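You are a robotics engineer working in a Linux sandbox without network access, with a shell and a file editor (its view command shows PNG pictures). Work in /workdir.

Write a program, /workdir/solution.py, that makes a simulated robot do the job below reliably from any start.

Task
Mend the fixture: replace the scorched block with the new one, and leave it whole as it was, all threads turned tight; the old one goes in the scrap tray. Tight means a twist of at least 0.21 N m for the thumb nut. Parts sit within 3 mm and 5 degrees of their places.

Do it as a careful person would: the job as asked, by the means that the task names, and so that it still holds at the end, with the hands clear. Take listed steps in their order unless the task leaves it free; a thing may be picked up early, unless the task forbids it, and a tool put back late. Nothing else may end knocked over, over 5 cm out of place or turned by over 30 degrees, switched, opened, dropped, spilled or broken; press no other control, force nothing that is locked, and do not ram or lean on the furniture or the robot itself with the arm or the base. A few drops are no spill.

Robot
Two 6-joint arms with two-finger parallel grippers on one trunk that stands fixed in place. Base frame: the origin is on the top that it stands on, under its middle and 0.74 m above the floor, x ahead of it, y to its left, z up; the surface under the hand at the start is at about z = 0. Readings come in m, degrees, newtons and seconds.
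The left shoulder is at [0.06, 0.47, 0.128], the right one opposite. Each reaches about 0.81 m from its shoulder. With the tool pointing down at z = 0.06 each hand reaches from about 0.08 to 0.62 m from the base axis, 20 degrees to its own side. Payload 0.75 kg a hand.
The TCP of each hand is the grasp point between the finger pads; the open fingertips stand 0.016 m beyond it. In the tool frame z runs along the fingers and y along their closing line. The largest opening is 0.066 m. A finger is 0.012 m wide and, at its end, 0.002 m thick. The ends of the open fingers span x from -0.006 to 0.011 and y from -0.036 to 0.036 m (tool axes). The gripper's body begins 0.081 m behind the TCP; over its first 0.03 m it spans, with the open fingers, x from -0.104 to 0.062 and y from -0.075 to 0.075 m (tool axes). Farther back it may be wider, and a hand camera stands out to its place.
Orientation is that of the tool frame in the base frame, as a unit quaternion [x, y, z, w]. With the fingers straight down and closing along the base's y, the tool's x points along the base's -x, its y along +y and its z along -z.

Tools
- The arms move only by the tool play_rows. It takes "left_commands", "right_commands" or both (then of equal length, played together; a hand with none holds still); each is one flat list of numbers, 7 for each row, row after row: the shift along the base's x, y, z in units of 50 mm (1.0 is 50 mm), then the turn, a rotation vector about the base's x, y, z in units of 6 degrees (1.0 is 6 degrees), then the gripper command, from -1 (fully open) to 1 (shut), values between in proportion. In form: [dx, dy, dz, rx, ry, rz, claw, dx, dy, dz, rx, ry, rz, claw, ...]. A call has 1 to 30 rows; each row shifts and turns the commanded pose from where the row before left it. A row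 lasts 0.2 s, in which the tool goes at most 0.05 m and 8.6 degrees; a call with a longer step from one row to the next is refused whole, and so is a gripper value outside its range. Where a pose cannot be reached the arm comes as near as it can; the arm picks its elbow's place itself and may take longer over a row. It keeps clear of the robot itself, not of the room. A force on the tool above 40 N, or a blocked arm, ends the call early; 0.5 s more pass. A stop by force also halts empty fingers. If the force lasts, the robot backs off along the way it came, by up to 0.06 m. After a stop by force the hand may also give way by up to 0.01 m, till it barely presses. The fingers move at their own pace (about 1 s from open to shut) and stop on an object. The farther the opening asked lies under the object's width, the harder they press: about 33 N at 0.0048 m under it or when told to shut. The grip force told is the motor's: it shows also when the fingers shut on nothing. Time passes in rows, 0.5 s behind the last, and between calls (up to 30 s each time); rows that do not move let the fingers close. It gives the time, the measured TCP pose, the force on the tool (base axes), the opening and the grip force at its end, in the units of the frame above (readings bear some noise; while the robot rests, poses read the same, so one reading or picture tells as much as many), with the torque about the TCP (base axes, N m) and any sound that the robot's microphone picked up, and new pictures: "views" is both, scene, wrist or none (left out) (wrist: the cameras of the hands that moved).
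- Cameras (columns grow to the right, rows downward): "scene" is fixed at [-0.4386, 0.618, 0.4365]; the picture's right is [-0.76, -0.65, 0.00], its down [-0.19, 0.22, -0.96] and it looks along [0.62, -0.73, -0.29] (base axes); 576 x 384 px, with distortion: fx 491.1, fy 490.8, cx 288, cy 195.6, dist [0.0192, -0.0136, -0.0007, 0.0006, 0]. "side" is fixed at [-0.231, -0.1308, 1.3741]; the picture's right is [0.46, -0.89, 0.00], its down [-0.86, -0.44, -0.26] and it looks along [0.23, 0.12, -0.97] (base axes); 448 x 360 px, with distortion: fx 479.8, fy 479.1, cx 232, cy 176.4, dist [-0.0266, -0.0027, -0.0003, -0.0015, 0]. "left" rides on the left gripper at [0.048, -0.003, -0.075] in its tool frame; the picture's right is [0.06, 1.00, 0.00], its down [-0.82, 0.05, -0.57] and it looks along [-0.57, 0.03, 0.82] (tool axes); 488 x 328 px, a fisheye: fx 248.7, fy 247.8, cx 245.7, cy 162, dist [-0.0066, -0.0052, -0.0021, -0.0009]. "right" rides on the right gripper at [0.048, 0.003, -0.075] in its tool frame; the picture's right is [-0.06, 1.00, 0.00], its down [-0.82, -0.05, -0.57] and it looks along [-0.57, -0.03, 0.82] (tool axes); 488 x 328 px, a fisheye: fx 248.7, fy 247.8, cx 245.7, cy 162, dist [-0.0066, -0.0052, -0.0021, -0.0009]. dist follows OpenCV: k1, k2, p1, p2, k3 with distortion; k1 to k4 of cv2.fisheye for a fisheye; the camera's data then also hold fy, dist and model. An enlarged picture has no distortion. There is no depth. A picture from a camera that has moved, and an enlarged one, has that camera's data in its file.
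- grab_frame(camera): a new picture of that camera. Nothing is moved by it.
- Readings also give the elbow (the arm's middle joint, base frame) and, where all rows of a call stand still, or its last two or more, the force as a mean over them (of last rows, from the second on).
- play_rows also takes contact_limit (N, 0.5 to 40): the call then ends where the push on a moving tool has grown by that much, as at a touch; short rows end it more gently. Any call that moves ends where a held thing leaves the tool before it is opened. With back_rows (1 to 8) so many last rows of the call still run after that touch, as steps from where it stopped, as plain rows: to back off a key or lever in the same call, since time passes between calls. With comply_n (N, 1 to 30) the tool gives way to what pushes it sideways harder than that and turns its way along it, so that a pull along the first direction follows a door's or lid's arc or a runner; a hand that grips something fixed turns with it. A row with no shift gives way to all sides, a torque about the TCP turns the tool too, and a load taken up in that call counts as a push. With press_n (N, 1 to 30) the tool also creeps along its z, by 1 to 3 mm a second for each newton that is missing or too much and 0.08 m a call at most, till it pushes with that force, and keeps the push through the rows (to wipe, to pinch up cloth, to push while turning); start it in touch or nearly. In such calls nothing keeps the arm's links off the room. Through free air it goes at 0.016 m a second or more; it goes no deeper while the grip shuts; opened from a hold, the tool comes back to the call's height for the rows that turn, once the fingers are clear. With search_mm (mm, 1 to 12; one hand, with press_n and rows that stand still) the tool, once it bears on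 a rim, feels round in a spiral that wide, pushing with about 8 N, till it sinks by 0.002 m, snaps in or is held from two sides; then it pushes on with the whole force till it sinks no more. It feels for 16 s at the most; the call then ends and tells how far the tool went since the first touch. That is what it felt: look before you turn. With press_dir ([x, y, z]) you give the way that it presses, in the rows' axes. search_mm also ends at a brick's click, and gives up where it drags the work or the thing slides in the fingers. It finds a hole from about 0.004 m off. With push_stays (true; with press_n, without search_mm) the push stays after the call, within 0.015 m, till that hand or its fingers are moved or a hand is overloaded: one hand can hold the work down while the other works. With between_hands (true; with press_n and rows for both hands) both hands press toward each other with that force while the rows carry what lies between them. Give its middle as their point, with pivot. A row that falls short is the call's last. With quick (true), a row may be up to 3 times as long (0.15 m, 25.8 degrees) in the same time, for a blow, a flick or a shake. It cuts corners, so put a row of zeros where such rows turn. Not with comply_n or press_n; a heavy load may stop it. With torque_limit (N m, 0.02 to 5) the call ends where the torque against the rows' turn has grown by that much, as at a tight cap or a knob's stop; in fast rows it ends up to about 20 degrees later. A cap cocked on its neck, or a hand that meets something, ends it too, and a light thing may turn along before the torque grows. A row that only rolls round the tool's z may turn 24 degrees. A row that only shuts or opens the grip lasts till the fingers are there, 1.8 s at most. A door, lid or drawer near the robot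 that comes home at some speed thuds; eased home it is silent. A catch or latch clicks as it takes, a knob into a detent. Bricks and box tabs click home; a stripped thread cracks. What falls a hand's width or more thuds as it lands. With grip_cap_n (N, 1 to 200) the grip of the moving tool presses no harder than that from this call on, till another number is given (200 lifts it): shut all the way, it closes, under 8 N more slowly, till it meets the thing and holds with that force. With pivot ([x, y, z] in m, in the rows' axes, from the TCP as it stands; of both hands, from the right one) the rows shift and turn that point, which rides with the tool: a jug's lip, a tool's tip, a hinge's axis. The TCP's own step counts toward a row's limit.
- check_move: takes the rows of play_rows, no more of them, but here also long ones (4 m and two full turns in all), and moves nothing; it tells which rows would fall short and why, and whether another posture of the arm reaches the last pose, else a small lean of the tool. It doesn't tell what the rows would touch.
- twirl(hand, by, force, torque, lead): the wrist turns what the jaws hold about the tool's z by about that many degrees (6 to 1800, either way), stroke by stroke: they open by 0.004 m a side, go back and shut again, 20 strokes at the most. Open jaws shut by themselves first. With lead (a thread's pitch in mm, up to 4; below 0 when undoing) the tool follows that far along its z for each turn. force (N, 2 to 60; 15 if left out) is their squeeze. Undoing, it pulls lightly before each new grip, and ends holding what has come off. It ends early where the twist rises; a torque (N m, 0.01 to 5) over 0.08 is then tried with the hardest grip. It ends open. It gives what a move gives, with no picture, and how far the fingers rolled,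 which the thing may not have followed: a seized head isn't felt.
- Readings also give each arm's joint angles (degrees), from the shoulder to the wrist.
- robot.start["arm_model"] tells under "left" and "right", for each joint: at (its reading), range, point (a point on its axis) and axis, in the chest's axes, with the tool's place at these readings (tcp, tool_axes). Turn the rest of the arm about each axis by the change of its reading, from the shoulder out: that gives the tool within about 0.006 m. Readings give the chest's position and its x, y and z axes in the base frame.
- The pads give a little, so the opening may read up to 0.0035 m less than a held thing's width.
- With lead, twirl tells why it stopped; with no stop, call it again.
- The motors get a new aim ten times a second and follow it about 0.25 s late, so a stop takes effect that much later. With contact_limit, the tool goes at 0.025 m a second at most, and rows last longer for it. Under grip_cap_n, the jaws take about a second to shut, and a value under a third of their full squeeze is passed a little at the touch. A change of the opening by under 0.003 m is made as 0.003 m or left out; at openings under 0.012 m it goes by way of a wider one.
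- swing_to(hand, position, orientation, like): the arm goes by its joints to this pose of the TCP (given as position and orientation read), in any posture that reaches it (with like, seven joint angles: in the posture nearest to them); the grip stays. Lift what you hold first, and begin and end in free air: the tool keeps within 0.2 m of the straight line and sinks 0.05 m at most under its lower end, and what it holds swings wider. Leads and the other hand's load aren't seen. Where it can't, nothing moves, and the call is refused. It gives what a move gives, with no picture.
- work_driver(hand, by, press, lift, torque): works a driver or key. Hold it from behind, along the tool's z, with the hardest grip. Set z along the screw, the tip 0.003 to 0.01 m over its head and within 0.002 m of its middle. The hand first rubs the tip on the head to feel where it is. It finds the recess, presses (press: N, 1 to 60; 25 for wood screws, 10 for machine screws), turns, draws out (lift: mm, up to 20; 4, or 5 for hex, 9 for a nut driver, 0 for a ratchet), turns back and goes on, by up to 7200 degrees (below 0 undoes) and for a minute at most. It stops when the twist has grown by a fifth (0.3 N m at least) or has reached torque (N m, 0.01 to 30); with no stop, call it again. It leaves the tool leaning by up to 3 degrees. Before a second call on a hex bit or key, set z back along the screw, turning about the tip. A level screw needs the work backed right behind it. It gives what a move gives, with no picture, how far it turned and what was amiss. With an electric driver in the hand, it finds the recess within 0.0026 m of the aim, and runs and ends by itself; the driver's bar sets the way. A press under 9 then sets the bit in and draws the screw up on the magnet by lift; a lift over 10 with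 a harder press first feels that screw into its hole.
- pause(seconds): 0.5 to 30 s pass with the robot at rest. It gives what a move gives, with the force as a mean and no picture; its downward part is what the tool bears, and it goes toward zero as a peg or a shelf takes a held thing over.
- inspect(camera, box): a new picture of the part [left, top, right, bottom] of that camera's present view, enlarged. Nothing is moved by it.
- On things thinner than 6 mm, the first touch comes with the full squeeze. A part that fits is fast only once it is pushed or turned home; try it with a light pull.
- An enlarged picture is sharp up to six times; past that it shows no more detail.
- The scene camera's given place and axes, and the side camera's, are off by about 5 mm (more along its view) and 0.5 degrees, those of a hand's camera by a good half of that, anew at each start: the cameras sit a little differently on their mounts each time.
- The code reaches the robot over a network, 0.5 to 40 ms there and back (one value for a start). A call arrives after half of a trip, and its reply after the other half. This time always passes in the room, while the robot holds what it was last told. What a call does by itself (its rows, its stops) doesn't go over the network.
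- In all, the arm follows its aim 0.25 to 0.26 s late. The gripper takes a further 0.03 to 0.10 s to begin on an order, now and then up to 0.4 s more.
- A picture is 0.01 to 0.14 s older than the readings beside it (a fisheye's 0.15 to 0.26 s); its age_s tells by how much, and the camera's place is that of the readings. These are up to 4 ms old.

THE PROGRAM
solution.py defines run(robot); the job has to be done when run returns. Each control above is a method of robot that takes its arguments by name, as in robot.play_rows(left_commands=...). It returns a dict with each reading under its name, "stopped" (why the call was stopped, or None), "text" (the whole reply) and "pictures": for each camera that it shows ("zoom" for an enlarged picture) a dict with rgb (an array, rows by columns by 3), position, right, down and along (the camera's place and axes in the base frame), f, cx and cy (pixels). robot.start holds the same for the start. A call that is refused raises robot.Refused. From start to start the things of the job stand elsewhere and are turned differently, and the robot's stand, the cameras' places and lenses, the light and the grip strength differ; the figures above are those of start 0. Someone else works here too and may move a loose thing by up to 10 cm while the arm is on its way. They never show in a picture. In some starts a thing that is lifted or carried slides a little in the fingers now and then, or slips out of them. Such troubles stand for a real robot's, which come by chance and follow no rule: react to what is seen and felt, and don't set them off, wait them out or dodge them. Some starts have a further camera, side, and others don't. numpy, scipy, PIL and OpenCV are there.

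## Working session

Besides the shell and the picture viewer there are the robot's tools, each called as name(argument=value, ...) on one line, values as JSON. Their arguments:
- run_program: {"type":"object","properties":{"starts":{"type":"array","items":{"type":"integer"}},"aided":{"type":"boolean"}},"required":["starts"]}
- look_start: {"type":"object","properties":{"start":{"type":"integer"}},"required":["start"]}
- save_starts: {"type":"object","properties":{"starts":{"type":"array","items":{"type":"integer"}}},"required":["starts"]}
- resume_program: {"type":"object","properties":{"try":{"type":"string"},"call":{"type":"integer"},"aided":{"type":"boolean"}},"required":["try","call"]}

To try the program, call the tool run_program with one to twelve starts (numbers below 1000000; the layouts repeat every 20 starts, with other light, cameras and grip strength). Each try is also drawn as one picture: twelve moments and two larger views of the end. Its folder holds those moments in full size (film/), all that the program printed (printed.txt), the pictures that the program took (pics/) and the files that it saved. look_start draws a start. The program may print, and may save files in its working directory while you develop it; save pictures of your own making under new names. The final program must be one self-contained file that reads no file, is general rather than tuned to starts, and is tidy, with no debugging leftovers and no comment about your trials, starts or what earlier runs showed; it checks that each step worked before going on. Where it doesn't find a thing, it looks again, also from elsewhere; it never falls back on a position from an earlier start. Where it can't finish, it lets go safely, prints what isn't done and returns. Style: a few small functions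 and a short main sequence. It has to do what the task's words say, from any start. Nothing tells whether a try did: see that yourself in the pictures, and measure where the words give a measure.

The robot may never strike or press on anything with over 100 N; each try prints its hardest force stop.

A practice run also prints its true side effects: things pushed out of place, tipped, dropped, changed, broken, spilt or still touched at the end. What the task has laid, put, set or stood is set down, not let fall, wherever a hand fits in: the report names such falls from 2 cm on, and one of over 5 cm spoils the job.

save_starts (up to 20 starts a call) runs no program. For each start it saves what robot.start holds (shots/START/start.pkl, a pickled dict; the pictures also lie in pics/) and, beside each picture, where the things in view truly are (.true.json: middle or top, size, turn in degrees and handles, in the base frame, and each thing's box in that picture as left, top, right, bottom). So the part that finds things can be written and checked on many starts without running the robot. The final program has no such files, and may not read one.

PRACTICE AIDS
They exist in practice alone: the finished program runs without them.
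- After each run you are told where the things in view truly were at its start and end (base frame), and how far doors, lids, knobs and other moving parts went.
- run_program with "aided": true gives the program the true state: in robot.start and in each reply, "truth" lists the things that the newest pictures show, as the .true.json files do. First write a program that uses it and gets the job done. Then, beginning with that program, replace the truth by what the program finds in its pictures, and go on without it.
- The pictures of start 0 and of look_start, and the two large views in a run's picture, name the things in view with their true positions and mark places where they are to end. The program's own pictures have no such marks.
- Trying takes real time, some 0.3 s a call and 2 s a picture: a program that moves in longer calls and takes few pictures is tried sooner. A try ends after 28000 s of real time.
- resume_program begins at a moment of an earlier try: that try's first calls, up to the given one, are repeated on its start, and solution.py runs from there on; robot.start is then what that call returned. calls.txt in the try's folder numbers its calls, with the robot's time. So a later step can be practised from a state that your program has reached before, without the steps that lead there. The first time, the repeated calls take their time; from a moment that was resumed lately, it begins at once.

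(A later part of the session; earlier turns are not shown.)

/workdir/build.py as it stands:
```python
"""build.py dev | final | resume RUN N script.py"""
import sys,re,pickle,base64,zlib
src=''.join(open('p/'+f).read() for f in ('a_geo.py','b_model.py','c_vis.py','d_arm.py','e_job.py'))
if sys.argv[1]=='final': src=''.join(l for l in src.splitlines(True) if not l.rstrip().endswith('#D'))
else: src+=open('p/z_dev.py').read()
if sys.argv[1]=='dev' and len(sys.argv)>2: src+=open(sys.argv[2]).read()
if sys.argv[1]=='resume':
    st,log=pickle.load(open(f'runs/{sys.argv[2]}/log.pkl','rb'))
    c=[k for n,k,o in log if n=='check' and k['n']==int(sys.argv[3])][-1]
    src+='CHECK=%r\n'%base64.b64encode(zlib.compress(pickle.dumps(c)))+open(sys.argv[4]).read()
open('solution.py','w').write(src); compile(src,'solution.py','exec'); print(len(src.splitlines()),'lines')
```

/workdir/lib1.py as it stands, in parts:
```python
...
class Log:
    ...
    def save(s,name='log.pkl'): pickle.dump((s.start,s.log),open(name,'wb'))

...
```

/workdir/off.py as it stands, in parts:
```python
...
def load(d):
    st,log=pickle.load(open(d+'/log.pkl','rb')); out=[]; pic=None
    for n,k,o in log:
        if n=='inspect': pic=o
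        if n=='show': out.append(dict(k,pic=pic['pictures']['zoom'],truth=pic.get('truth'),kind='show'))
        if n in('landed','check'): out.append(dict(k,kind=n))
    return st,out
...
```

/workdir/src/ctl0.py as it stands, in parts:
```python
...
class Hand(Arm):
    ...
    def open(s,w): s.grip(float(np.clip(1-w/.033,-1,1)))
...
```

run_program(starts=[586,585,571,574], aided=true)

```text
start 586: the program ran to its end; ended at 305 s after 294 calls; force stops 0; side effects: none; picture: runs/037_start586/film.png
truly, at the start (base frame, m): new block middle [0.127, 0.26, 0.016], turned 149.0 degrees; nest plate middle [0.22, 0.06, 0.073], turned -90.0 degrees; pressure bridge middle [0.22, 0.06, 0.099], turned -90.0 degrees; spacer sleeve middle [0.22, 0.128, 0.09], turned -90.0 degrees; thrust collar middle [0.22, 0.128, 0.121], turned -90.0 degrees; spacer sleeve middle [0.22, -0.008, 0.09], turned -90.0 degrees; thrust collar middle [0.22, -0.008, 0.121], turned -90.0 degrees; thumb nut middle [0.22, 0.128, 0.134], turned -90.0 degrees; thumb nut middle [0.22, -0.008, 0.134], turned -90.0 degrees; scorched block middle [0.22, 0.06, 0.06], turned -90.0 degrees; scrap bin top [0.316, -0.248, 0.004], turned -92.0 degrees; leaflet middle [0.495, 0.108, 0.133], turned -72.0 degrees; scrap tray middle [0.316, -0.248, 0.023], turned -92.0 degrees
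truly, at the end (base frame, m): new block middle [0.127, 0.26, 0.016], turned 149.0 degrees; nest plate middle [0.22, 0.06, 0.073], turned -90.0 degrees; pressure bridge middle [0.22, 0.06, 0.099], turned -90.0 degrees; spacer sleeve middle [0.22, 0.128, 0.09], turned -90.0 degrees; thrust collar middle [0.22, 0.128, 0.121], turned -90.0 degrees; spacer sleeve middle [0.22, -0.008, 0.09], turned -90.0 degrees; thrust collar middle [0.22, -0.008, 0.121], turned -90.0 degrees; thumb nut middle [0.22, 0.128, 0.134], turned -120.0 degrees; thumb nut middle [0.22, -0.008, 0.134], turned -154.0 degrees; scorched block middle [0.22, 0.06, 0.06], turned -90.0 degrees; scrap bin top [0.316, -0.248, 0.004], turned -92.0 degrees; leaflet middle [0.495, 0.108, 0.133], turned -72.0 degrees; scrap tray middle [0.316, -0.248, 0.023], turned -92.0 degrees
real 808 s

start 585: the program ran to its end; ended at 306 s after 297 calls; force stops 0; side effects: none; picture: runs/037_start585/film.png
truly, at the start (base frame, m): new block middle [0.243, 0.146, 0.016], turned -104.0 degrees; nest plate middle [0.17, 0.01, 0.073], turned -90.0 degrees; pressure bridge middle [0.17, 0.01, 0.099], turned -90.0 degrees; spacer sleeve middle [0.17, 0.078, 0.09], turned -90.0 degrees; thrust collar middle [0.17, 0.078, 0.121], turned -90.0 degrees; spacer sleeve middle [0.17, -0.058, 0.09], turned -90.0 degrees; thrust collar middle [0.17, -0.058, 0.121], turned -90.0 degrees; thumb nut middle [0.17, 0.078, 0.134], turned -90.0 degrees; thumb nut middle [0.17, -0.058, 0.134], turned -90.0 degrees; scorched block middle [0.17, 0.01, 0.06], turned -90.0 degrees; scrap bin top [0.134, -0.25, 0.004], turned -122.0 degrees; leaflet middle [0.461, 0.009, 0.133], turned -77.0 degrees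; scrap tray middle [0.134, -0.25, 0.023], turned -122.0 degrees
truly, at the end (base frame, m): new block middle [0.243, 0.146, 0.016], turned -104.0 degrees; nest plate middle [0.17, 0.01, 0.073], turned -90.0 degrees; pressure bridge middle [0.17, 0.01, 0.099], turned -90.0 degrees; spacer sleeve middle [0.17, 0.078, 0.09], turned -90.0 degrees; thrust collar middle [0.17, 0.078, 0.121], turned -90.0 degrees; spacer sleeve middle [0.17, -0.058, 0.09], turned -90.0 degrees; thrust collar middle [0.17, -0.058, 0.121], turned -90.0 degrees; thumb nut middle [0.17, 0.078, 0.134], turned -125.0 degrees; thumb nut middle [0.17, -0.058, 0.134], turned -153.0 degrees; scorched block middle [0.17, 0.01, 0.06], turned -90.0 degrees; scrap bin top [0.134, -0.25, 0.004], turned -122.0 degrees; leaflet middle [0.461, 0.009, 0.133], turned -77.0 degrees; scrap tray middle [0.134, -0.25, 0.023], turned -122.0 degrees
real 805 s

start 571: the program ran to its end; ended at 306 s after 300 calls; force stops 0; side effects: none; picture: runs/037_start571/film.png
truly, at the start (base frame, m): new block middle [0.238, 0.178, 0.016], turned 61.0 degrees; nest plate middle [0.17, 0.01, 0.073], turned -90.0 degrees; pressure bridge middle [0.17, 0.01, 0.099], turned -90.0 degrees; spacer sleeve middle [0.17, 0.078, 0.09], turned -90.0 degrees; thrust collar middle [0.17, 0.078, 0.121], turned -90.0 degrees; spacer sleeve middle [0.17, -0.058, 0.09], turned -90.0 degrees; thrust collar middle [0.17, -0.058, 0.121], turned -90.0 degrees; thumb nut middle [0.17, 0.078, 0.134], turned -90.0 degrees; thumb nut middle [0.17, -0.058, 0.134], turned -90.0 degrees; scorched block middle [0.17, 0.01, 0.06], turned -90.0 degrees; scrap bin top [0.19, -0.25, 0.004], turned -83.0 degrees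; leaflet middle [0.442, -0.04, 0.133], turned -96.0 degrees; scrap tray middle [0.19, -0.25, 0.023], turned -83.0 degrees
truly, at the end (base frame, m): new block middle [0.238, 0.178, 0.016], turned 61.0 degrees; nest plate middle [0.17, 0.01, 0.073], turned -90.0 degrees; pressure bridge middle [0.17, 0.01, 0.099], turned -90.0 degrees; spacer sleeve middle [0.17, 0.078, 0.09], turned -90.0 degrees; thrust collar middle [0.17, 0.078, 0.121], turned -90.0 degrees; spacer sleeve middle [0.17, -0.058, 0.09], turned -90.0 degrees; thrust collar middle [0.17, -0.058, 0.121], turned -90.0 degrees; thumb nut middle [0.17, 0.078, 0.134], turned -150.0 degrees; thumb nut middle [0.17, -0.058, 0.134], turned -151.0 degrees; scorched block middle [0.17, 0.01, 0.06], turned -90.0 degrees; scrap bin top [0.19, -0.25, 0.004], turned -83.0 degrees; leaflet middle [0.442, -0.04, 0.133], turned -96.0 degrees; scrap tray middle [0.19, -0.25, 0.023], turned -83.0 degrees
real 805 s

start 574: the program ran to its end; ended at 321 s after 306 calls; force stops 0; side effects: none; picture: runs/037_start574/film.png
truly, at the start (base frame, m): new block middle [0.305, 0.245, 0.016], turned -135.0 degrees; nest plate middle [0.22, -0.04, 0.073], turned -90.0 degrees; pressure bridge middle [0.22, -0.04, 0.099], turned -90.0 degrees; spacer sleeve middle [0.22, 0.028, 0.09], turned -90.0 degrees; thrust collar middle [0.22, 0.028, 0.121], turned -90.0 degrees; spacer sleeve middle [0.22, -0.108, 0.09], turned -90.0 degrees; thrust collar middle [0.22, -0.108, 0.121], turned -90.0 degrees; thumb nut middle [0.22, 0.028, 0.134], turned -90.0 degrees; thumb nut middle [0.22, -0.108, 0.134], turned -90.0 degrees; scorched block middle [0.22, -0.04, 0.06], turned -90.0 degrees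; scrap bin top [0.249, -0.276, 0.004], turned -61.0 degrees; leaflet middle [0.509, -0.113, 0.133], turned -86.0 degrees; scrap tray middle [0.249, -0.276, 0.023], turned -61.0 degrees
truly, at the end (base frame, m): new block middle [0.305, 0.245, 0.016], turned -135.0 degrees; nest plate middle [0.22, -0.04, 0.073], turned -90.0 degrees; pressure bridge middle [0.22, -0.04, 0.099], turned -90.0 degrees; spacer sleeve middle [0.22, 0.028, 0.09], turned -90.0 degrees; thrust collar middle [0.22, 0.028, 0.121], turned -90.0 degrees; spacer sleeve middle [0.22, -0.108, 0.09], turned -90.0 degrees; thrust collar middle [0.22, -0.108, 0.121], turned -90.0 degrees; thumb nut middle [0.22, 0.028, 0.134], turned -127.0 degrees; thumb nut middle [0.22, -0.108, 0.134], turned -154.0 degrees; scorched block middle [0.22, -0.04, 0.06], turned -90.0 degrees; scrap bin top [0.249, -0.276, 0.004], turned -61.0 degrees; scrap tray middle [0.249, -0.276, 0.023], turned -61.0 degrees; leaflet middle [0.509, -0.113, 0.133], turned -86.0 degrees
real 855 s
```

```bash
cd /workdir && python3 build.py final && grep -a "TW\|TEXT" runs/037_start586/out.txt | cut -c11-170
```

```text
1505 lines
 TW right start -99.1 0.01 -90.0 0.0303 [-0.3 -0.6 19.5] [-1.9, -1.7, 4.8] 33.1
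 TW right back -92 -93.3 -0.14 -87.0 0.03 [-1.4 -0.4 19.3] [-1.0, -1.6, -2.7] 33.0
 TW right back -84 -85.2 -0.12 -79.0 0.03 [-1.5 -0.6 19.4] [-0.4, -3.1, -2.5] 33.5
 TW right back -76 -76.9 -0.12 -71.0 0.03 [-1.5 -0.9 19.4] [-0.9, -1.0, -1.5] 32.8
 TW right back -68 -69.1 -0.11 -63.0 0.03 [-1.4 -1.2 19.5] [-1.8, -2.6, -3.1] 33.0
 TW right back -60 -60.6 -0.11 -55.0 0.03 [-1.4 -1.4 19.6] [-0.2, -1.7, -1.8] 33.3
 TW right back -52 -52.8 -0.08 -47.0 0.03 [-1.3 -1.7 19.6] [-1.0, -0.9, -1.0] 32.9
 TW right back -44 -44.7 -0.07 -39.0 0.03 [-1.2 -1.7 19.7] [-0.7, -1.5, -2.0] 33.0
 TW right back -36 -36.8 -0.07 -31.0 0.03 [-1.  -1.9 19.7] [-0.6, -0.9, -3.1] 33.0
 TW right back -28 -28.6 -0.08 -23.0 0.03 [-0.9 -2.1 19.8] [-1.1, -1.1, -2.0] 33.1
 TW right back -20 -20.6 -0.07 -15.0 0.03 [-0.7 -2.2 19.8] [-0.1, -0.2, -1.5] 32.7
 TW right back -12 -12.8 -0.07 -7.0 0.03 [-0.5 -2.4 19.6] [-0.8, -0.2, -2.0] 33.2
 TW right back -4 -4.7 -0.07 1.0 0.03 [-0.3 -2.5 19.7] [-0.5, -0.4, -2.4] 32.9
 TW right back 4 3.2 -0.03 9.0 0.03 [-0.1 -2.6 19.7] [0.3, 2.2, -1.8] 32.7
 TW right back 12 11.4 -0.08 17.0 0.03 [ 0.2 -2.9 19.7] [0.3, 3.7, -2.6] 32.8
 TW right back 20 19.4 -0.09 25.0 0.03 [ 0.4 -2.9 19.8] [0.8, 2.0, -0.1] 33.0
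 TW right back 28 27.4 -0.07 33.0 0.03 [ 0.6 -2.8 19.8] [1.8, 3.6, -1.6] 32.6
 TW right back 36 35.2 -0.07 41.0 0.03 [ 0.8 -2.7 19.9] [0.2, 1.4, -2.0] 32.3
 TW right back 44 43.3 -0.07 49.0 0.03 [ 1.  -2.6 19.8] [1.0, 3.1, -1.2] 33.1
 TW right back 52 51.4 -0.05 57.0 0.03 [ 1.2 -2.4 19.8] [1.3, 2.9, -2.0] 33.2
 TW right grip 154.8 -0.03 59.0 0.0307 [ 1.4 -0.2 18.8] [-0.9, -6.2, 2.6] 32.8
 TW right fwd 140 141.1 0.05 45.0 0.0307 [ 1.5 -0.4 18.8] [1.1, 2.8, 3.9] 32.8
 TW right fwd 125 126.2 0.02 30.0 0.0307 [ 1.6 -0.6 18.7] [0.9, -0.1, 0.5] 32.6
 TW right fwd 110 111.6 0.04 16.0 0.0307 [ 1.6 -0.8 18.5] [-0.8, -1.2, 1.9] 33.1
 TW right fwd 95 96.5 0.09 1.0 0.0307 [ 1.5 -1.1 18.4] [-0.5, -1.6, -1.6] 32.8
 TW right fwd 81 82.0 0.09 -14.0 0.0307 [ 1.5 -1.4 18.5] [0.2, -1.0, 1.4] 32.5
 TW right fwd 66 67.2 0.07 -29.0 0.0307 [ 1.3 -1.7 18.4] [-0.6, -0.3, -3.2] 32.9
 TW right fwd 51 52.7 0.07 -43.0 0.0307 [ 1.1 -1.9 18.4] [-0.8, -2.1, -3.6] 32.7
 TW right fwd 36 37.9 0.11 -58.0 0.0307 [ 0.8 -2.  18.3] [0.5, 1.2, -0.2] 33.2
 TW right fwd 22 22.9 0.12 -73.0 0.0307 [ 0.5 -2.  18.3] [-0.4, -0.4, -2.2] 33.6
 TW right fwd 7 8.6 0.14 -87.0 0.0307 [-0.  -2.1 18.3] [0.2, 1.4, -1.6] 33.1
 TW right fwd -7 -6.0 0.19 -102.0 0.0307 [-0.3 -2.  18.2] [0.8, 3.1, -2.6] 32.8
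 TW right fwd -22 -20.2 0.23 -116.0 0.0307 [-0.5 -1.8 18.5] [1.1, 0.4, -3.7] 33.1
 TW right fwd -36 -34.3 0.34 -130.0 0.0307 [-0.7 -1.5 18.5] [0.8, 1.0, -4.4] 32.2
 TW right fwd -51 -48.1 0.49 -143.0 0.0307 [-0.9 -1.3 18.5] [-0.4, 0.6, -3.1] 33.1
 TW right fwd -66 -64.6 0.25 -147.0 0.03 [-3.  -1.1 18.3] [0.3, 3.5, -1.4] 32.4
 TW right fwd -81 -77.5 0.51 -147.0 0.0296 [-3.9 -0.7 18.4] [1.0, 2.1, -3.2] 32.8
 TW right fwd -95 -94.0 0.3 -147.0 0.0278 [-7.4  2.1 18.1] [2.8, 8.8, -6.3] 32.9
 TW right rest -94.0 0.3 -147.0 0.0278 [-7.4  2.1 18.1] [2.8, 8.8, -6.3] 32.9
 TW right relax -91 -93.0 -0.11 -147.0 0.0274 [-7.6  2.2 18.1] [-1.1, -1.4, -3.5] 32.7
 TW right relax -87 -89.7 -0.21 -147.0 0.0266 [-8.2  2.1 18. ] [-1.9, -3.6, -2.8] 32.9
 TW right relax -83 -86.3 -0.34 -147.0 0.0266 [-9.3  1.8 18. ] [-0.4, -2.5, 0.5] 33.6
 TW right relax -79 -83.1 -0.5 -147.0 0.0263 [-10.2   1.3  18. ] [-1.6, -3.0, 0.5] 33.1
 TW right relax -75 -78.8 -0.46 -143.0 0.0263 [-10.3   0.9  18.4] [-1.8, -3.4, -2.4] 33.3
 TW right twirl 0.10 -0.6 0.01 -148.0 0.0466 [ 1.4  0.2 19.6] [0.7, 2.5, 1.7] 0.0
 TW right twirl 0.21 -2.6 -0.01 -150.0 0.0455 [ 0.2 -0.6 18.1] [-0.7, -3.0, -0.5] 0.0
 TW right twirl 0.27 -4.5 -0.01 -152.0 0.0455 [ 1.1 -0.7 18.8] [-0.9, -3.0, -1.1] 0.1
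 TW right twirl 0.33 -7.3 -0.06 -154.0 0.0466 [ 1.3 -0.4 19. ] [0.5, 0.2, 0.8] 0.1
 TW left start -99.7 0.05 -90.0 0.0303 [-0.7  1.1 17.8] [0.3, 0.6, 0.4] 32.6
 TW left back -92 -93.2 -0.14 -86.0 0.03 [-0.7  1.2 17.8] [1.0, 0.4, -0.6] 33.0
 TW left back -84 -85.3 -0.21 -80.0 0.0296 [-0.2  1.3 17.8] [1.1, 0.2, -0.3] 32.7
 TW left back -76 -77.2 -0.17 -72.0 0.0296 [-0.3  1.3 17.8] [-0.5, -0.1, -0.4] 33.2
 TW left back -68 -69.4 -0.11 -64.0 0.0296 [-0.3  1.2 17.9] [1.1, -2.0, -0.7] 33.5
 TW left back -60 -61.2 -0.12 -56.0 0.0296 [-0.2  1.2 17.9] [2.2, -3.0, 0.5] 32.7
 TW left back -52 -53.0 -0.13 -48.0 0.0296 [-0.3  1.2 17.9] [0.4, -1.6, 1.5] 33.6
 TW left back -44 -45.0 -0.11 -40.0 0.0296 [-0.3  1.1 18. ] [1.6, -2.0, 2.9] 33.2
 TW left back -36 -36.6 -0.14 -32.0 0.0296 [-0.3  1.1 18. ] [1.3, -1.6, -0.2] 32.7
 TW left back -28 -28.8 -0.11 -24.0 0.0296 [-0.3  1.1 17.9] [1.4, -1.8, -0.6] 33.0
 TW left back -20 -20.7 -0.09 -16.0 0.0296 [-0.2  1.1 17.9] [0.6, -1.0, 1.6] 32.3
 TW left back -12 -12.8 -0.06 -8.0 0.0296 [-0.2  1.2 18. ] [-0.2, -0.8, -0.4] 32.9
 TW left back -4 -4.4 -0.05 0.0 0.0296 [-0.2  1.2 18. ] [-0.7, 2.6, 0.0] 32.5
 TW left back 4 3.3 -0.04 8.0 0.0296 [-0.2  1.2 18.1] [2.0, -1.5, -0.5] 33.0
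 TW left back 12 11.8 -0.02 16.0 0.0296 [-0.2  1.2 18.1] [0.4, 0.6, 0.1] 33.2
 TW left back 20 19.4 -0.04 24.0 0.0296 [ 0.2  1.3 18.1] [-0.5, 0.8, 0.4] 33.0
 TW left back 28 27.7 -0.03 32.0 0.0296 [ 0.2  1.3 18.2] [0.4, -1.6, 0.5] 33.2
 TW left back 36 35.5 -0.07 40.0 0.0296 [ 0.2  1.3 18.2] [0.7, -0.9, 3.7] 32.8
 TW left back 44 43.6 0.0 48.0 0.0296 [ 0.3  1.3 18.2] [-0.5, 0.3, 0.2] 32.8
 TW left back 52 51.3 -0.07 56.0 0.0296 [ 0.3  1.3 18.3] [0.8, -1.8, 3.8] 33.3
 TW left grip 155.4 0.05 57.0 0.03 [ 0.  -0.3 19.1] [-1.2, 1.1, 0.7] 33.0
 TW left fwd 140 140.8 0.05 42.0 0.03 [-0.4 -0.3 19. ] [-1.0, 0.8, 3.9] 33.0
 TW left fwd 125 126.0 0.07 28.0 0.03 [-0.8 -0.2 18.9] [-1.1, 3.2, 4.5] 33.5
 TW left fwd 110 111.5 0.07 13.0 0.03 [-1.2  0.1 18.8] [-1.9, 3.4, 1.5] 33.1
 TW left fwd 95 97.0 0.06 -2.0 0.03 [-1.3  0.2 18.8] [-1.3, 1.9, -0.2] 33.0
 TW left fwd 81 82.6 0.11 -16.0 0.03 [-1.5  0.5 18.9] [-1.0, 3.0, 4.0] 32.6
 TW left fwd 66 67.7 0.13 -31.0 0.03 [-1.6  1.2 18.8] [-0.9, 4.0, 0.5] 32.8
 TW left fwd 51 53.3 0.18 -45.0 0.03 [-1.5  1.6 18.7] [-1.1, 2.8, 3.7] 32.8
 TW left fwd 36 38.4 0.17 -60.0 0.03 [-1.4  1.9 18.5] [-1.4, 3.1, -0.9] 32.8
 TW left fwd 22 23.9 0.23 -75.0 0.03 [-1.2  2.3 18.4] [-1.4, 2.1, 0.2] 32.9
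 TW left fwd 7 9.4 0.26 -90.0 0.03 [-0.9  2.6 18.7] [-1.0, 1.6, 0.0] 33.2
 TW left fwd -7 -4.6 0.37 -103.0 0.03 [-0.6  2.8 18.7] [-0.3, -1.5, 0.1] 33.3
 TW left fwd -22 -19.1 0.45 -118.0 0.03 [-0.1  2.6 18.5] [1.1, -2.7, 0.2] 33.0
 TW left fwd -36 -32.6 0.61 -131.0 0.03 [ 0.3  2.7 18.6] [0.3, -0.4, -0.8] 32.7
 TW left rest -33.5 0.5 -132.0 0.03 [ 0.3  2.7 18.6] [0.3, -1.6, -0.4] 32.9
 TW left relax -32 -33.5 -0.07 -132.0 0.03 [ 0.4  2.7 18.6] [-0.1, 2.1, 0.1] 32.7
 TW left relax -28 -30.8 -0.27 -132.0 0.0296 [ 0.3  2.8 18.6] [0.7, 0.4, -0.2] 32.8
 TW left relax -24 -27.6 -0.33 -132.0 0.0296 [ 0.2  2.6 18.6] [1.9, -0.7, 0.5] 33.1
 TW left relax -20 -24.2 -0.47 -131.0 0.0296 [ 0.2  2.2 18.6] [1.8, -1.6, -0.4] 33.2
 TW left relax -16 -20.0 -0.44 -128.0 0.0292 [ 0.1  2.1 18.6] [1.4, 0.1, 0.2] 33.3
 TW left twirl 0.10 -2.0 -0.01 -127.0 0.0477 [ 0.5 -0.1 18.1] [0.2, -1.4, 0.9] 0.1
 TW left twirl 0.21 -2.1 0.02 -122.0 0.0477 [ 0.5  0.3 18.3] [1.0, -1.7, 1.3] 0.1
 TW left twirl 0.27 -9.7 0.01 -119.0 0.0474 [ 0.5  0.9 18.3] [1.0, -1.3, 0.5] 0.1
 TW left twirl 0.33 -10.3 -0.01 -120.0 0.0474 [ 0.1 -0.1 18.2] [-1.1, 1.4, -0.5] 0.0
```

```bash
cd /workdir && for s in 585 571 574; do echo == $s; grep -a " TW " runs/037_start$s/out.txt | awk '{ if ($5=="start") printf "\n%s: ", $4; else if ($5=="grip"||$5=="rest") printf "\n   [%s %s @%s] ", $5,$7,$8; else if ($5=="twirl") printf "tw%s@%s ", $6,$9; else printf "%s@%s ", $8,$9 }'; echo; done | sed 's/\.0 / /g'
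```

```text
== 585

right: -0.14@-86 -0.12@-78 -0.08@-70 -0.13@-62 -0.07@-54 -0.09@-47 -0.01@-38 -0.09@-31 -0.05@-23 -0.06@-15 -0.09@-7 -0.01@1 -0.03@9 -0.05@17 -0.03@25 -0.05@33 -0.03@41 -0.05@49 -0.04@57 
   [grip 0.03 @57.0] 0.02@44 0.05@29 0.06@14 0.06@-1 0.07@-16 0.09@-30 0.1@-45 0.13@-60 0.15@-74 0.19@-89 0.21@-104 0.29@-118 0.37@-132 0.53@-146 0.53@-155 0.31@-155 
   [rest 0.31 @-155.0] -0.27@-155 -0.62@-154 -0.58@-150 -0.48@-146 -0.43@-142 tw0.10@-145 tw0.21@-147 tw0.27@-150 tw0.33@-154 
left: -0.19@-84 -0.16@-76 -0.18@-68 -0.11@-60 -0.12@-52 -0.11@-44 -0.15@-36 -0.07@-28 -0.08@-20 -0.08@-12 -0.07@-4 -0.06@4 -0.06@12 -0.06@20 0.0@28 -0.02@36 -0.03@44 -0.06@52 -0.01@60 
   [grip -0.01 @61.0] 0.06@46 0.04@31 0.05@16 0.06@1 0.1@-13 0.11@-28 0.15@-43 0.18@-57 0.23@-72 0.24@-86 0.35@-101 0.46@-114 0.48@-128 0.3@-136 0.39@-136 
   [rest 0.39 @-136.0] -0.2@-136 -0.55@-135 -0.52@-131 -0.44@-127 -0.44@-123 tw0.10@-119 tw0.21@-116 tw0.27@-119 tw0.33@-125 
== 571

right: -0.13@-84 -0.14@-76 -0.11@-68 -0.11@-60 -0.12@-52 -0.09@-44 -0.04@-36 -0.08@-28 -0.09@-20 -0.06@-12 -0.1@-4 -0.05@4 -0.08@12 -0.06@20 -0.09@28 -0.05@36 -0.04@44 -0.08@52 -0.04@60 
   [grip 0.04 @60.0] 0.05@46 0.05@32 0.05@17 0.05@2 0.08@-13 0.08@-27 0.1@-42 0.08@-57 0.12@-71 0.15@-86 0.19@-100 0.28@-115 0.32@-129 0.5@-143 0.58@-154 
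   [rest 0.52 @-154.0] -0.07@-154 -0.21@-154 -0.3@-154 -0.36@-154 -0.43@-154 tw0.10@-153 tw0.21@-153 tw0.27@-149 tw0.33@-151 
left: -0.19@-84 -0.2@-76 -0.16@-68 -0.15@-59 -0.1@-51 -0.07@-44 -0.12@-35 -0.07@-28 -0.08@-19 -0.08@-12 -0.07@-3 -0.09@4 -0.07@12 -0.03@21 -0.06@29 -0.07@37 -0.07@45 -0.05@53 -0.06@61 
   [grip -0.04 @61.0] 0.06@47 0.03@32 0.07@17 0.09@2 0.11@-13 0.12@-27 0.16@-42 0.18@-56 0.17@-71 0.26@-85 0.32@-100 0.36@-114 0.36@-123 0.4@-123 0.57@-134 0.74@-146 
   [rest 0.64 @-146.0] 0.05@-146 -0.24@-146 -0.39@-146 -0.57@-146 -0.56@-141 tw0.10@-145 tw0.21@-146 tw0.27@-147 tw0.33@-150 
== 574

right: -0.14@-83 -0.12@-76 -0.07@-68 -0.1@-60 -0.07@-51 -0.08@-44 -0.05@-36 -0.07@-28 -0.05@-20 -0.06@-12 -0.1@-4 -0.05@4 -0.05@13 -0.04@20 -0.06@28 -0.01@36 -0.07@44 -0.04@52 -0.01@60 
   [grip 0 @60.0] 0.03@46 0.04@31 0.03@17 0.02@2 0.05@-12 0.07@-27 0.07@-42 0.12@-56 0.12@-71 0.14@-86 0.19@-100 0.23@-115 0.33@-128 0.25@-138 0.43@-139 0.61@-150 
   [rest 0.52 @-150.0] -0.09@-150 -0.32@-150 -0.42@-150 -0.45@-147 -0.42@-143 tw0.10@-146 tw0.21@-152 tw0.27@-152 tw0.33@-155 
left: -0.2@-89 -0.16@-81 -0.14@-73 -0.14@-65 -0.14@-57 -0.1@-49 -0.1@-41 -0.1@-33 -0.04@-25 -0.09@-17 -0.08@-9 -0.04@-1 -0.02@7 -0.05@15 0.0@23 -0.02@32 -0.06@40 0.0@47 -0.01@55 
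   [grip 0 @55.0] 0.01@41 0.07@27 0.05@12 0.05@-3 0.09@-18 0.1@-33 0.13@-47 0.2@-62 0.22@-76 0.25@-91 0.37@-105 0.42@-119 0.53@-131 0.18@-138 0.34@-141 
   [rest 0.34 @-141.0] -0.19@-141 -0.61@-139 -0.54@-135 -0.55@-131 -0.46@-127 tw0.10@-124 tw0.21@-119 tw0.27@-122 tw0.33@-127 
```

```bash
cd /workdir && python3 - <<'EOF'
import json,glob,numpy as np
d='runs/032_start586'
fs=sorted(glob.glob(d+'/pics/*_zoom.json'),key=lambda f:int(f.split('/')[-1].split('_')[0]))
for f in fs:
    j=json.load(open(f)); c=j.get('camera',j)
    n=int(f.split('/')[-1].split('_')[0])
    print(n, np.round(c['position'],3), np.round(c['along'],2), end=' | ')
EOF
```

```text
3 [0.168 0.398 0.375] [ 0.03 -0.57 -0.82] | 7 [ 0.167 -0.397  0.376] [ 0.03  0.57 -0.82] | 13 [0.167 0.398 0.375] [ 0.03 -0.57 -0.82] | 20 [ 0.167 -0.399  0.376] [ 0.04  0.57 -0.82] | 27 [0.165 0.393 0.373] [ 0.07 -0.61 -0.79] | 34 [ 0.167 -0.392  0.374] [ 0.04  0.57 -0.82] | 41 [0.235 0.092 0.386] [ 0.56  0.03 -0.83] | 49 [0.21  0.169 0.252] [ 0.07 -0.61 -0.79] | 52 [0.207 0.169 0.239] [ 0.07 -0.6  -0.8 ] | 115 [0.206 0.171 0.248] [ 0.07 -0.6  -0.8 ] | 133 [0.139 0.124 0.126] [-0.6  -0.12 -0.79] | 142 [ 0.208 -0.049  0.25 ] [ 0.03  0.58 -0.81] | 145 [ 0.213 -0.05   0.235] [ 0.03  0.58 -0.82] | 202 [ 0.213 -0.05   0.245] [ 0.04  0.58 -0.81] | 218 [ 0.126 -0.143  0.124] [ 0.01  0.59 -0.81] | 225 [ 0.213 -0.05   0.243] [ 0.03  0.58 -0.82] | 228 [ 0.213 -0.05   0.227] [ 0.03  0.58 -0.82] | 233 [ 0.212 -0.049  0.246] [ 0.03  0.58 -0.82] | 249 [ 0.177 -0.205  0.125] [ 0.01  0.55 -0.83] | 258 [0.206 0.17  0.247] [ 0.07 -0.6  -0.8 ] | 261 [0.206 0.17  0.229] [ 0.07 -0.6  -0.8 ] | 266 [0.207 0.17  0.248] [ 0.07 -0.6  -0.79] | 283 [0.092 0.231 0.126] [-0.08 -0.58 -0.81] | 289 [0.21  0.103 0.259] [ 0.06 -0.6  -0.8 ] | 292 [0.208 0.102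 0.205] [ 0.07 -0.6  -0.8 ] | 298 [0.207 0.103 0.259] [ 0.07 -0.6  -0.8 ] | 315 [0.256 0.344 0.138] [ 0.09 -0.6  -0.79] | 321 [0.206 0.171 0.252] [ 0.06 -0.6  -0.8 ] | 324 [0.207 0.172 0.191] [ 0.08 -0.6  -0.8 ] | 332 [0.206 0.171 0.252] [ 0.07 -0.6  -0.8 ] | 348 [0.173 0.347 0.13 ] [ 0.09 -0.62 -0.78] | 357 [ 0.211 -0.05   0.247] [ 0.03  0.57 -0.82] | 360 [ 0.213 -0.051  0.186] [ 0.03  0.58 -0.82] | 365 [ 0.213 -0.05   0.25 ] [ 0.03  0.57 -0.82] | 382 [ 0.106 -0.202  0.124] [ 0.01  0.59 -0.81] | 390 [0.208 0.102 0.246] [ 0.06 -0.6  -0.79] | 393 [0.208 0.103 0.178] [ 0.07 -0.6  -0.8 ] | 399 [0.206 0.104 0.247] [ 0.06 -0.6  -0.8 ] | 415 [-0.012  0.226  0.123] [ 0.06 -0.59 -0.81] | 425 [ 0.169 -0.391  0.375] [ 0.04  0.57 -0.82] | 430 [0.161 0.005 0.249] [ 0.03  0.58 -0.82] | 433 [0.212 0.016 0.158] [ 0.03  0.57 -0.82] | 443 [0.162 0.004 0.253] [ 0.03  0.58 -0.81] | 448 [ 0.365 -0.239  0.258] [-0.56  0.02 -0.83] | 462 [ 0.36  -0.241  0.142] [-0.55  0.02 -0.83] | 473 [0.074 0.271 0.183] [ 0.51 -0.24 -0.83] | 476 [0.076 0.274 0.127] [ 0.52 -0.24 -0.82] | 481 [0.075 0.274 0.261] [ 0.51 -0.24 -0.82] | 485 [0.157 0.117 0.254] [ 0.06 -0.6  -0.8 ] | 488 [0.206 0.104 0.16 ] [ 0.08 -0.58 -0.81] | 503 [0.205 0.103 0.17 ] [ 0.09 -0.59 -0.8 ] | 511 [-0.012  0.223  0.171] [ 0.07 -0.59 -0.81] | 514 [-0.014  0.225  0.114] [ 0.07 -0.59 -0.81] | 519 [-0.014  0.226  0.251] [ 0.05 -0.59 -0.81] | 523 [0.209 0.105 0.245] [ 0.06 -0.6  -0.79] | 526 [0.208 0.103 0.238] [ 0.06 -0.61 -0.79] | 565 [0.209 0.103 0.18 ] [ 0.07 -0.62 -0.78] | 575 [ 0.106 -0.197  0.17 ] [ 0.03  0.58 -0.81] | 578 [ 0.104 -0.199  0.114] [ 0.02  0.59 -0.81] | 583 [ 0.104 -0.198  0.251] [ 0.03  0.58 -0.81] | 587 [ 0.214 -0.052  0.247] [ 0.03  0.59 -0.81] | 590 [ 0.213 -0.051  0.238] [ 0.03  0.58 -0.82] | 625 [ 0.214 -0.05   0.192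] [ 0.03  0.58 -0.82] | 636 [0.174 0.344 0.174] [ 0.08 -0.6  -0.79] | 639 [0.174 0.343 0.119] [ 0.09 -0.6  -0.8 ] | 644 [0.175 0.345 0.253] [ 0.07 -0.61 -0.79] | 648 [0.206 0.172 0.248] [ 0.06 -0.62 -0.78] | 651 [0.207 0.172 0.242] [ 0.08 -0.62 -0.78] | 687 [0.207 0.173 0.19 ] [ 0.08 -0.63 -0.77] | 695 [0.259 0.345 0.183] [ 0.08 -0.6  -0.79] | 698 [0.256 0.345 0.127] [ 0.09 -0.6  -0.8 ] | 703 [0.256 0.346 0.26 ] [ 0.07 -0.61 -0.79] | 707 [0.207 0.101 0.257] [ 0.06 -0.59 -0.81] | 710 [0.209 0.105 0.224] [ 0.06 -0.6  -0.8 ] | 718 [0.208 0.106 0.223] [ 0.06 -0.6  -0.8 ] | 725 [0.207 0.107 0.223] [ 0.06 -0.61 -0.79] | 731 [0.208 0.109 0.224] [ 0.06 -0.61 -0.79] | 738 [0.208 0.108 0.223] [ 0.06 -0.62 -0.78] | 744 [0.207 0.11  0.222] [ 0.06 -0.63 -0.77] | 752 [0.208 0.111 0.223] [ 0.06 -0.64 -0.77] | 759 [0.207 0.109 0.222] [ 0.06 -0.64 -0.77] | 766 [0.207 0.112 0.221] [ 0.06 -0.65 -0.76] | 775 [0.209 0.112 0.221] [ 0.06 -0.66 -0.75] | 782 [0.206 0.112 0.221] [ 0.06 -0.66 -0.75] | 792 [0.208 0.115 0.22 ] [ 0.07 -0.67 -0.74] | 808 [0.208 0.113 0.196] [ 0.07 -0.69 -0.72] | 811 [0.208 0.113 0.197] [ 0.07 -0.69 -0.72] | 813 [0.208 0.113 0.198] [ 0.07 -0.69 -0.72] | 823 [0.207 0.114 0.194] [ 0.08 -0.7  -0.71] | 825 [0.207 0.114 0.194] [ 0.08 -0.7  -0.71] | 827 [0.207 0.114 0.195] [ 0.08 -0.7  -0.71] | 834 [0.207 0.115 0.197] [ 0.08 -0.71 -0.7 ] | 836 [0.207 0.115 0.197] [ 0.08 -0.71 -0.7 ] | 838 [0.207 0.115 0.198] [ 0.08 -0.71 -0.7 ] | 848 [0.206 0.116 0.193] [ 0.08 -0.72 -0.69] | 850 [0.206 0.116 0.193] [ 0.08 -0.72 -0.69] | 862 [0.206 0.117 0.192] [ 0.08 -0.72 -0.68] | 873 [0.207 0.117 0.191] [ 0.08 -0.73 -0.68] | 899 [0.253 0.37  0.128] [ 0.11 -0.72 -0.68] | 906 [0.252 0.362 0.285] [ 0.1 -0.6 -0.8] | 908 [0.252 0.362 0.285] [ 0.1 -0.6 -0.8] | 916 [0.25  0.346 0.182] [ 0.09 -0.61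 -0.79] | 919 [0.251 0.35  0.128] [ 0.11 -0.61 -0.79] | 924 [0.251 0.35  0.261] [ 0.1  -0.61 -0.79] | 928 [0.2   0.101 0.255] [ 0.09 -0.59 -0.8 ] | 931 [0.202 0.1   0.224] [ 0.09 -0.59 -0.8 ] | 939 [0.203 0.102 0.225] [ 0.07 -0.59 -0.8 ] | 945 [0.203 0.106 0.225] [ 0.08 -0.6  -0.79] | 953 [0.204 0.107 0.224] [ 0.08 -0.61 -0.79] | 977 [0.206 0.105 0.209] [ 0.08 -0.62 -0.78] | 985 [0.074 0.227 0.173] [ 0.07 -0.6  -0.8 ] | 988 [0.079 0.233 0.113] [ 0.08 -0.6  -0.8 ] | 993 [0.076 0.236 0.254] [ 0.06 -0.59 -0.8 ] | 997 [0.208 0.169 0.249] [ 0.05 -0.57 -0.82] | 1000 [0.208 0.167 0.24 ] [ 0.07 -0.58 -0.81] | 1019 [0.206 0.168 0.234] [ 0.08 -0.58 -0.81] | 1030 [ 0.177 -0.209  0.17 ] [ 0.03  0.58 -0.82] | 1033 [ 0.175 -0.209  0.114] [ 0.03  0.58 -0.82] | 1038 [ 0.179 -0.208  0.248] [ 0.03  0.58 -0.82] | 1042 [ 0.212 -0.047  0.245] [ 0.04  0.55 -0.84] | 1045 [ 0.213 -0.045  0.236] [ 0.04  0.53 -0.85] | 1063 [ 0.212 -0.044  0.233] [ 0.04  0.53 -0.85] | 1071 [ 0.126 -0.138  0.169] [ 0.03  0.58 -0.82] | 1074 [ 0.126 -0.139  0.114] [ 0.02  0.58 -0.81] | 1079 [ 0.127 -0.139  0.247] [ 0.03  0.58 -0.81] | 1084 [ 0.212 -0.05   0.242] [ 0.04  0.58 -0.82] | 1087 [ 0.212 -0.05   0.235] [ 0.03  0.59 -0.81] | 1099 [ 0.212 -0.051  0.248] [ 0.04  0.59 -0.81] | 1220 [ 0.214 -0.052  0.239] [ 0.04  0.57 -0.82] | 1229 [0.078 0.16  0.171] [ 0.07 -0.59 -0.8 ] | 1232 [0.08  0.162 0.116] [ 0.07 -0.59 -0.8 ] | 1238 [0.081 0.165 0.251] [ 0.06 -0.59 -0.8 ] | 1242 [0.207 0.17  0.247] [ 0.07 -0.6  -0.8 ] | 1245 [0.205 0.17  0.239] [ 0.07 -0.61 -0.79] | 1255 [0.206 0.172 0.248] [ 0.08 -0.6  -0.79] | 1379 [0.205 0.168 0.243] [ 0.07 -0.61 -0.79] | 1386 [ 0.311 -0.301  0.257] [ 0.03  0.56 -0.83] | 
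```

```bash
cd /workdir && python3 - <<'EOF'
from PIL import Image, ImageDraw
d='runs/032_start586/pics/'
ns=[707,710,744,792,808,873]
M=Image.new('RGB',(3*640,2*400))
for i,n in enumerate(ns):
    im=Image.open(d+'%03d_zoom.png'%n).convert('RGB'); print(im.size); im=im.resize((640,395)); ImageDraw.Draw(im).text((3,3),str(n),fill=(255,255,0)); M.paste(im,(i%3*640,i//3*400))
M.save('tmp/m586.png')
EOF
cat p/c_vis.py | sed -n 1,175p
```

```text
(488, 488)
(488, 488)
(488, 488)
(488, 488)
(488, 488)
(488, 488)
# ---------------------------------------------------------------- seeing

class View:
    """A picture without distortion, the pose T of the camera that took it, and the fingers in it."""

    def __init__(self, picture, T, gain, fingers):
        self.image, self.fingers = (picture["rgb"] * gain).astype("f4"), fingers
        self.f, self.centre, self.T = picture["f"], np.array([picture["cx"], picture["cy"]]) - .5, T

    def project(self, points):
        p = (points - self.T[:3, 3]) @ self.T[:3, :3]
        return self.centre + self.f * p[..., :2] / np.maximum(p[..., 2:], MM)

    def rays(self, uv):
        return unit(np.c_[(uv - self.centre) / self.f, np.ones(len(uv))]) @ self.T[:3, :3].T

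    def shows(self, uv):
        return ((uv > 3) & (uv < np.array(self.image.shape[1::-1]) - 4)).all(-1)


def sample(image, uv, border=cv2.BORDER_REPLICATE):
    return cv2.remap(image, uv.astype("f4"), None, cv2.INTER_LINEAR, borderMode=border)


def cast(scene, eye, rays):
    """How far each ray goes into the model, and the colour that it meets."""
    depth, colour = np.full(len(rays), FAR), np.tile(np.array(TABLE, float), (len(rays), 1))
    for solids, T in scene:
        origin, ways = carry(inv(T), eye), rays @ T[:3, :3]
        for solid in solids:
            middle, normals = solid.middle - origin, solid.planes[:, :3]
            k = np.flatnonzero((ways @ middle) ** 2 > middle @ middle - solid.radius ** 2)
            if not len(k):
                continue
            slope = ways[k] @ normals.T + 1e-12
            t = -(normals @ origin + solid.planes[:, 3]) / slope
            enter, leave = np.where(slope < 0, t, -FAR), np.where(slope > 0, t, FAR).min(1)
            face, near = enter.argmax(1), enter.max(1)
            hit = (near > 0) & (near < leave) & (near < depth[k])
            depth[k[hit]] = near[hit]
            colour[k[hit]] = np.outer(.72 + .28 * normals[face[hit]] @ T[2, :3], solid.colour)
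    return depth, colour


class Room:
    """A map of how high things stand on the table, and of the room between them at each height."""
    CELL, CORNER, SHAPE = 2 * MM, np.array([-.36, -.66, 0]), (540, 660, 150)

    def __init__(self, scene):
        xs, ys, zs = (low + np.arange(n) * self.CELL for low, n in zip(self.CORNER, self.SHAPE))
        self.scene, eye = scene, np.array([.2, 0, FAR / 2])
        depth, _ = cast(scene, eye, unit(grid(xs, ys) - eye))
        self.tops = np.maximum(eye[2] - depth, 0).reshape(len(ys), -1).T
        self.layers = np.empty(self.SHAPE, "u1")
        for k, z in enumerate(zs):
            free = (self.tops < z).astype("u1")
            self.layers[..., k] = cv2.distanceTransform(free, cv2.DIST_L2, 3).clip(0, 255)

    def cells(self, points):
        return ((points - self.CORNER) / self.CELL).round().astype(int).clip(0, np.subtract(self.SHAPE, 1))

    def beside(self, points, shifts=np.zeros(3)):
        """The least room beside these points, for each shift of them."""
        steps = self.layers.strides
        offsets = (shifts / self.CELL).round().astype(int) @ steps
        cells = np.add.outer(offsets, self.cells(points) @ steps)
        return self.layers.take(cells, mode="clip").min(-1) * self.CELL

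    def below(self, points):
        """The least room below these points."""
        return (points[:, 2] - self.tops[tuple(self.cells(points).T[:2])]).min()


def outline(view, movers, others):
    """Points on the visible edges of the movers; for each, the way across the edge in the
    picture, the change of colour expected along that way, and whose edge it is."""
    marks = [np.concatenate([s.marks for s in solids]) @ T[:3, :3].T + np.outer([1, 0, 0, 0], T[:3, 3])
             for solids, T in movers]
    owner = np.repeat(np.arange(len(marks)), [len(m) for m in marks])
    X, step, n1, n2 = np.concatenate(marks).transpose(1, 0, 2)
    eye, uv = view.T[:3, 3], view.project(X)
    front1, front2 = ((eye - X) * n1).sum(1) > 0, ((eye - X) * n2).sum(1) > 0
    along = view.project(X + step) - uv
    edge = ((front1 != front2) | front1 & ((n1 * n2).sum(1) < .6)) & view.shows(uv)
    k = np.flatnonzero(np.diff(np.cumsum(edge * norm(along, axis=1)) // 3, prepend=0))
    across = unit(along[k])[:, ::-1] * [1, -1]
    beside = np.vstack([uv[k] + d * across for d in (0, .1, -.1, 1.5, -1.5)])
    depth, colour = cast(movers + others, eye, view.rays(beside))
    c = colour.reshape(5, -1, 3)
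    jump = c[1] - c[2]
    alone = norm(c[3] - c[1], axis=1) + norm(c[4] - c[2], axis=1) + 1 < .4 * norm(jump, axis=1)
    good = alone & (depth[:len(k)] > norm(X[k] - eye, axis=1) - .3 * MM)
    return X[k][good], across[good], jump[good], owner[k][good]


def edginess(change, jump):
    """How much a change of colour looks like the expected one. Shadows and shine may reverse the
    brightness, so the right hue counts alone, and so does any change between similar greys."""
    grey = jump.mean(-1, keepdims=True)
    hue = jump - grey
    doubt = 1 - np.abs(grey[..., 0]) / 90 - norm(hue, axis=-1) / 20
    otherwise = np.where(doubt > 0, doubt * norm(change, axis=-1), (change * unit(hue)).sum(-1))
    return np.maximum((change * unit(grey + 3 * hue)).sum(-1), otherwise)


def find_edges(view, uv, across, jump, reach):
    """How many pixels from each point its edge really lies, and how much to trust that."""
    s = np.arange(-reach - 1, reach + 1.1, .5)
    lines = uv[:, None] + s[:, None] * across[:, None]
    profile = sum(sample(view.image, lines + k * across[:, None, ::-1] * [1, -1]) for k in (-1, 0, 1)) / 3
    g = edginess(profile[:, 3:] - profile[:, :-3], jump[:, None])
    s, before, here, after = s[1:-4] + .75, g[:, :-2], g[:, 1:-1], g[:, 2:]
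    peak = (here > before) & (here >= after)
    k = (peak * np.minimum(here, 50) * np.exp(-.7 * (s / reach) ** 2)).argmax(1)
    a, b, c, found = (v[np.arange(len(k)), k] for v in (before, here, after, peak))
    found &= b > np.maximum(6, .08 * norm(jump, axis=1))
    return s[k] + .25 * np.clip((a - c) / (a - 2 * b + c - 1e-6), -1, 1), found * np.minimum(b / 30, 1)


def flow(view, points, pivot):
    """How the points move in the picture under each of the six small motions about the pivot."""
    moved = [view.project(carry(nudge(d * 1e-5, pivot), points)) for d in np.eye(6)]
    return (np.stack(moved, -1) - view.project(points)[..., None]) / 1e-5


def rough_fit(view, edges, pivot, sigma):
    """Search by ever narrower random draws for the motion that lays the edges on the picture."""
    rng = np.random.default_rng(0)
    some = rng.permutation(len(edges[0]))[:250]
    X, across, jump, _ = (v[some] for v in edges)
    uv, J, d, cov = view.project(X), flow(view, X, pivot), np.zeros(6), np.diag(1.5 * sigma ** 2)
    for _ in range(9):
        blur = np.sqrt(np.einsum("nik,kl,nil->", J, cov, J) / max(len(X), 1))
        if blur < 1.5:
            break
        w = np.clip(blur / 4, 1.5, 6)
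        draws = np.vstack([d, rng.multivariate_normal(d, cov, 600)])
        image, at = cv2.GaussianBlur(view.image, (0, 0), w / 2), uv + (J @ draws.T).transpose(2, 0, 1)
        change = sample(image, at + w * across) - sample(image, at - w * across)
        match = edginess(change, jump) / np.sqrt((change ** 2 + .16 * jump ** 2).sum(-1) + 400)
        best = draws[np.argsort(.004 * ((draws / sigma) ** 2).sum(1) - match.mean(1))[:20]]
        d, cov = best[:3].mean(0), .8 * np.cov(best.T) + .15 * cov
    return d


def fit(view, movers, others, pivot, sigma):
    """The motion that brings the movers to where the picture shows them, and the share of their
    edges that then match. All but the first may also shift a little by themselves."""
    sigmas = np.concatenate([sigma] + [spread(.3, .15, 0, .2)] * (len(movers) - 1))
    d = np.zeros((len(movers), 6))
    d[0] = rough_fit(view, outline(view, movers, others), pivot, sigma)
    for reach in (5, 3, 2):
        moved = [(solids, nudge(d[0], pivot) @ nudge(d[i] * (i > 0), T[:3, 3]) @ T)
                 for i, (solids, T) in enumerate(movers)]
        X, across, jump, owner = outline(view, moved, others)
        if len(X) < 12:
            return np.eye(4), 0.
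        pivots = [pivot + d[0, :3]] + [T[:3, 3] for _, T in moved[1:]]
        A = np.hstack([np.einsum("ni,nik,n->nk", across, flow(view, X, p), (owner == i) | (i == 0))
                       for i, p in enumerate(pivots)])
        offset, trust = find_edges(view, view.project(X), across, jump, reach)
        step = np.zeros(d.size)
        for tolerance in np.geomspace(reach, reach / 4, 5):
            W = A.T * trust / (1 + ((offset - A @ step) / tolerance) ** 2) ** 2
            step = solve(W @ A + np.diag(sigmas ** -2), W @ offset - d.ravel() / sigmas ** 2)
        d += step.reshape(-1, 6)
    view.__dict__.setdefault('last', []).append((view.project(X) + across * (A @ step)[:, None], offset - A @ step, trust))  #D
    return nudge(d[0], pivot), np.mean((trust > 0) & (np.abs(offset - A @ step) < 1))


def tint(rgb):
    """Colours as brightness and hue, measured from the table's."""
    return np.log((rgb + 15) / np.add(TABLE, 15)) @ np.array([[.33, 2, 0], [.33, -2, -2], [.33, 0, 2]])
```

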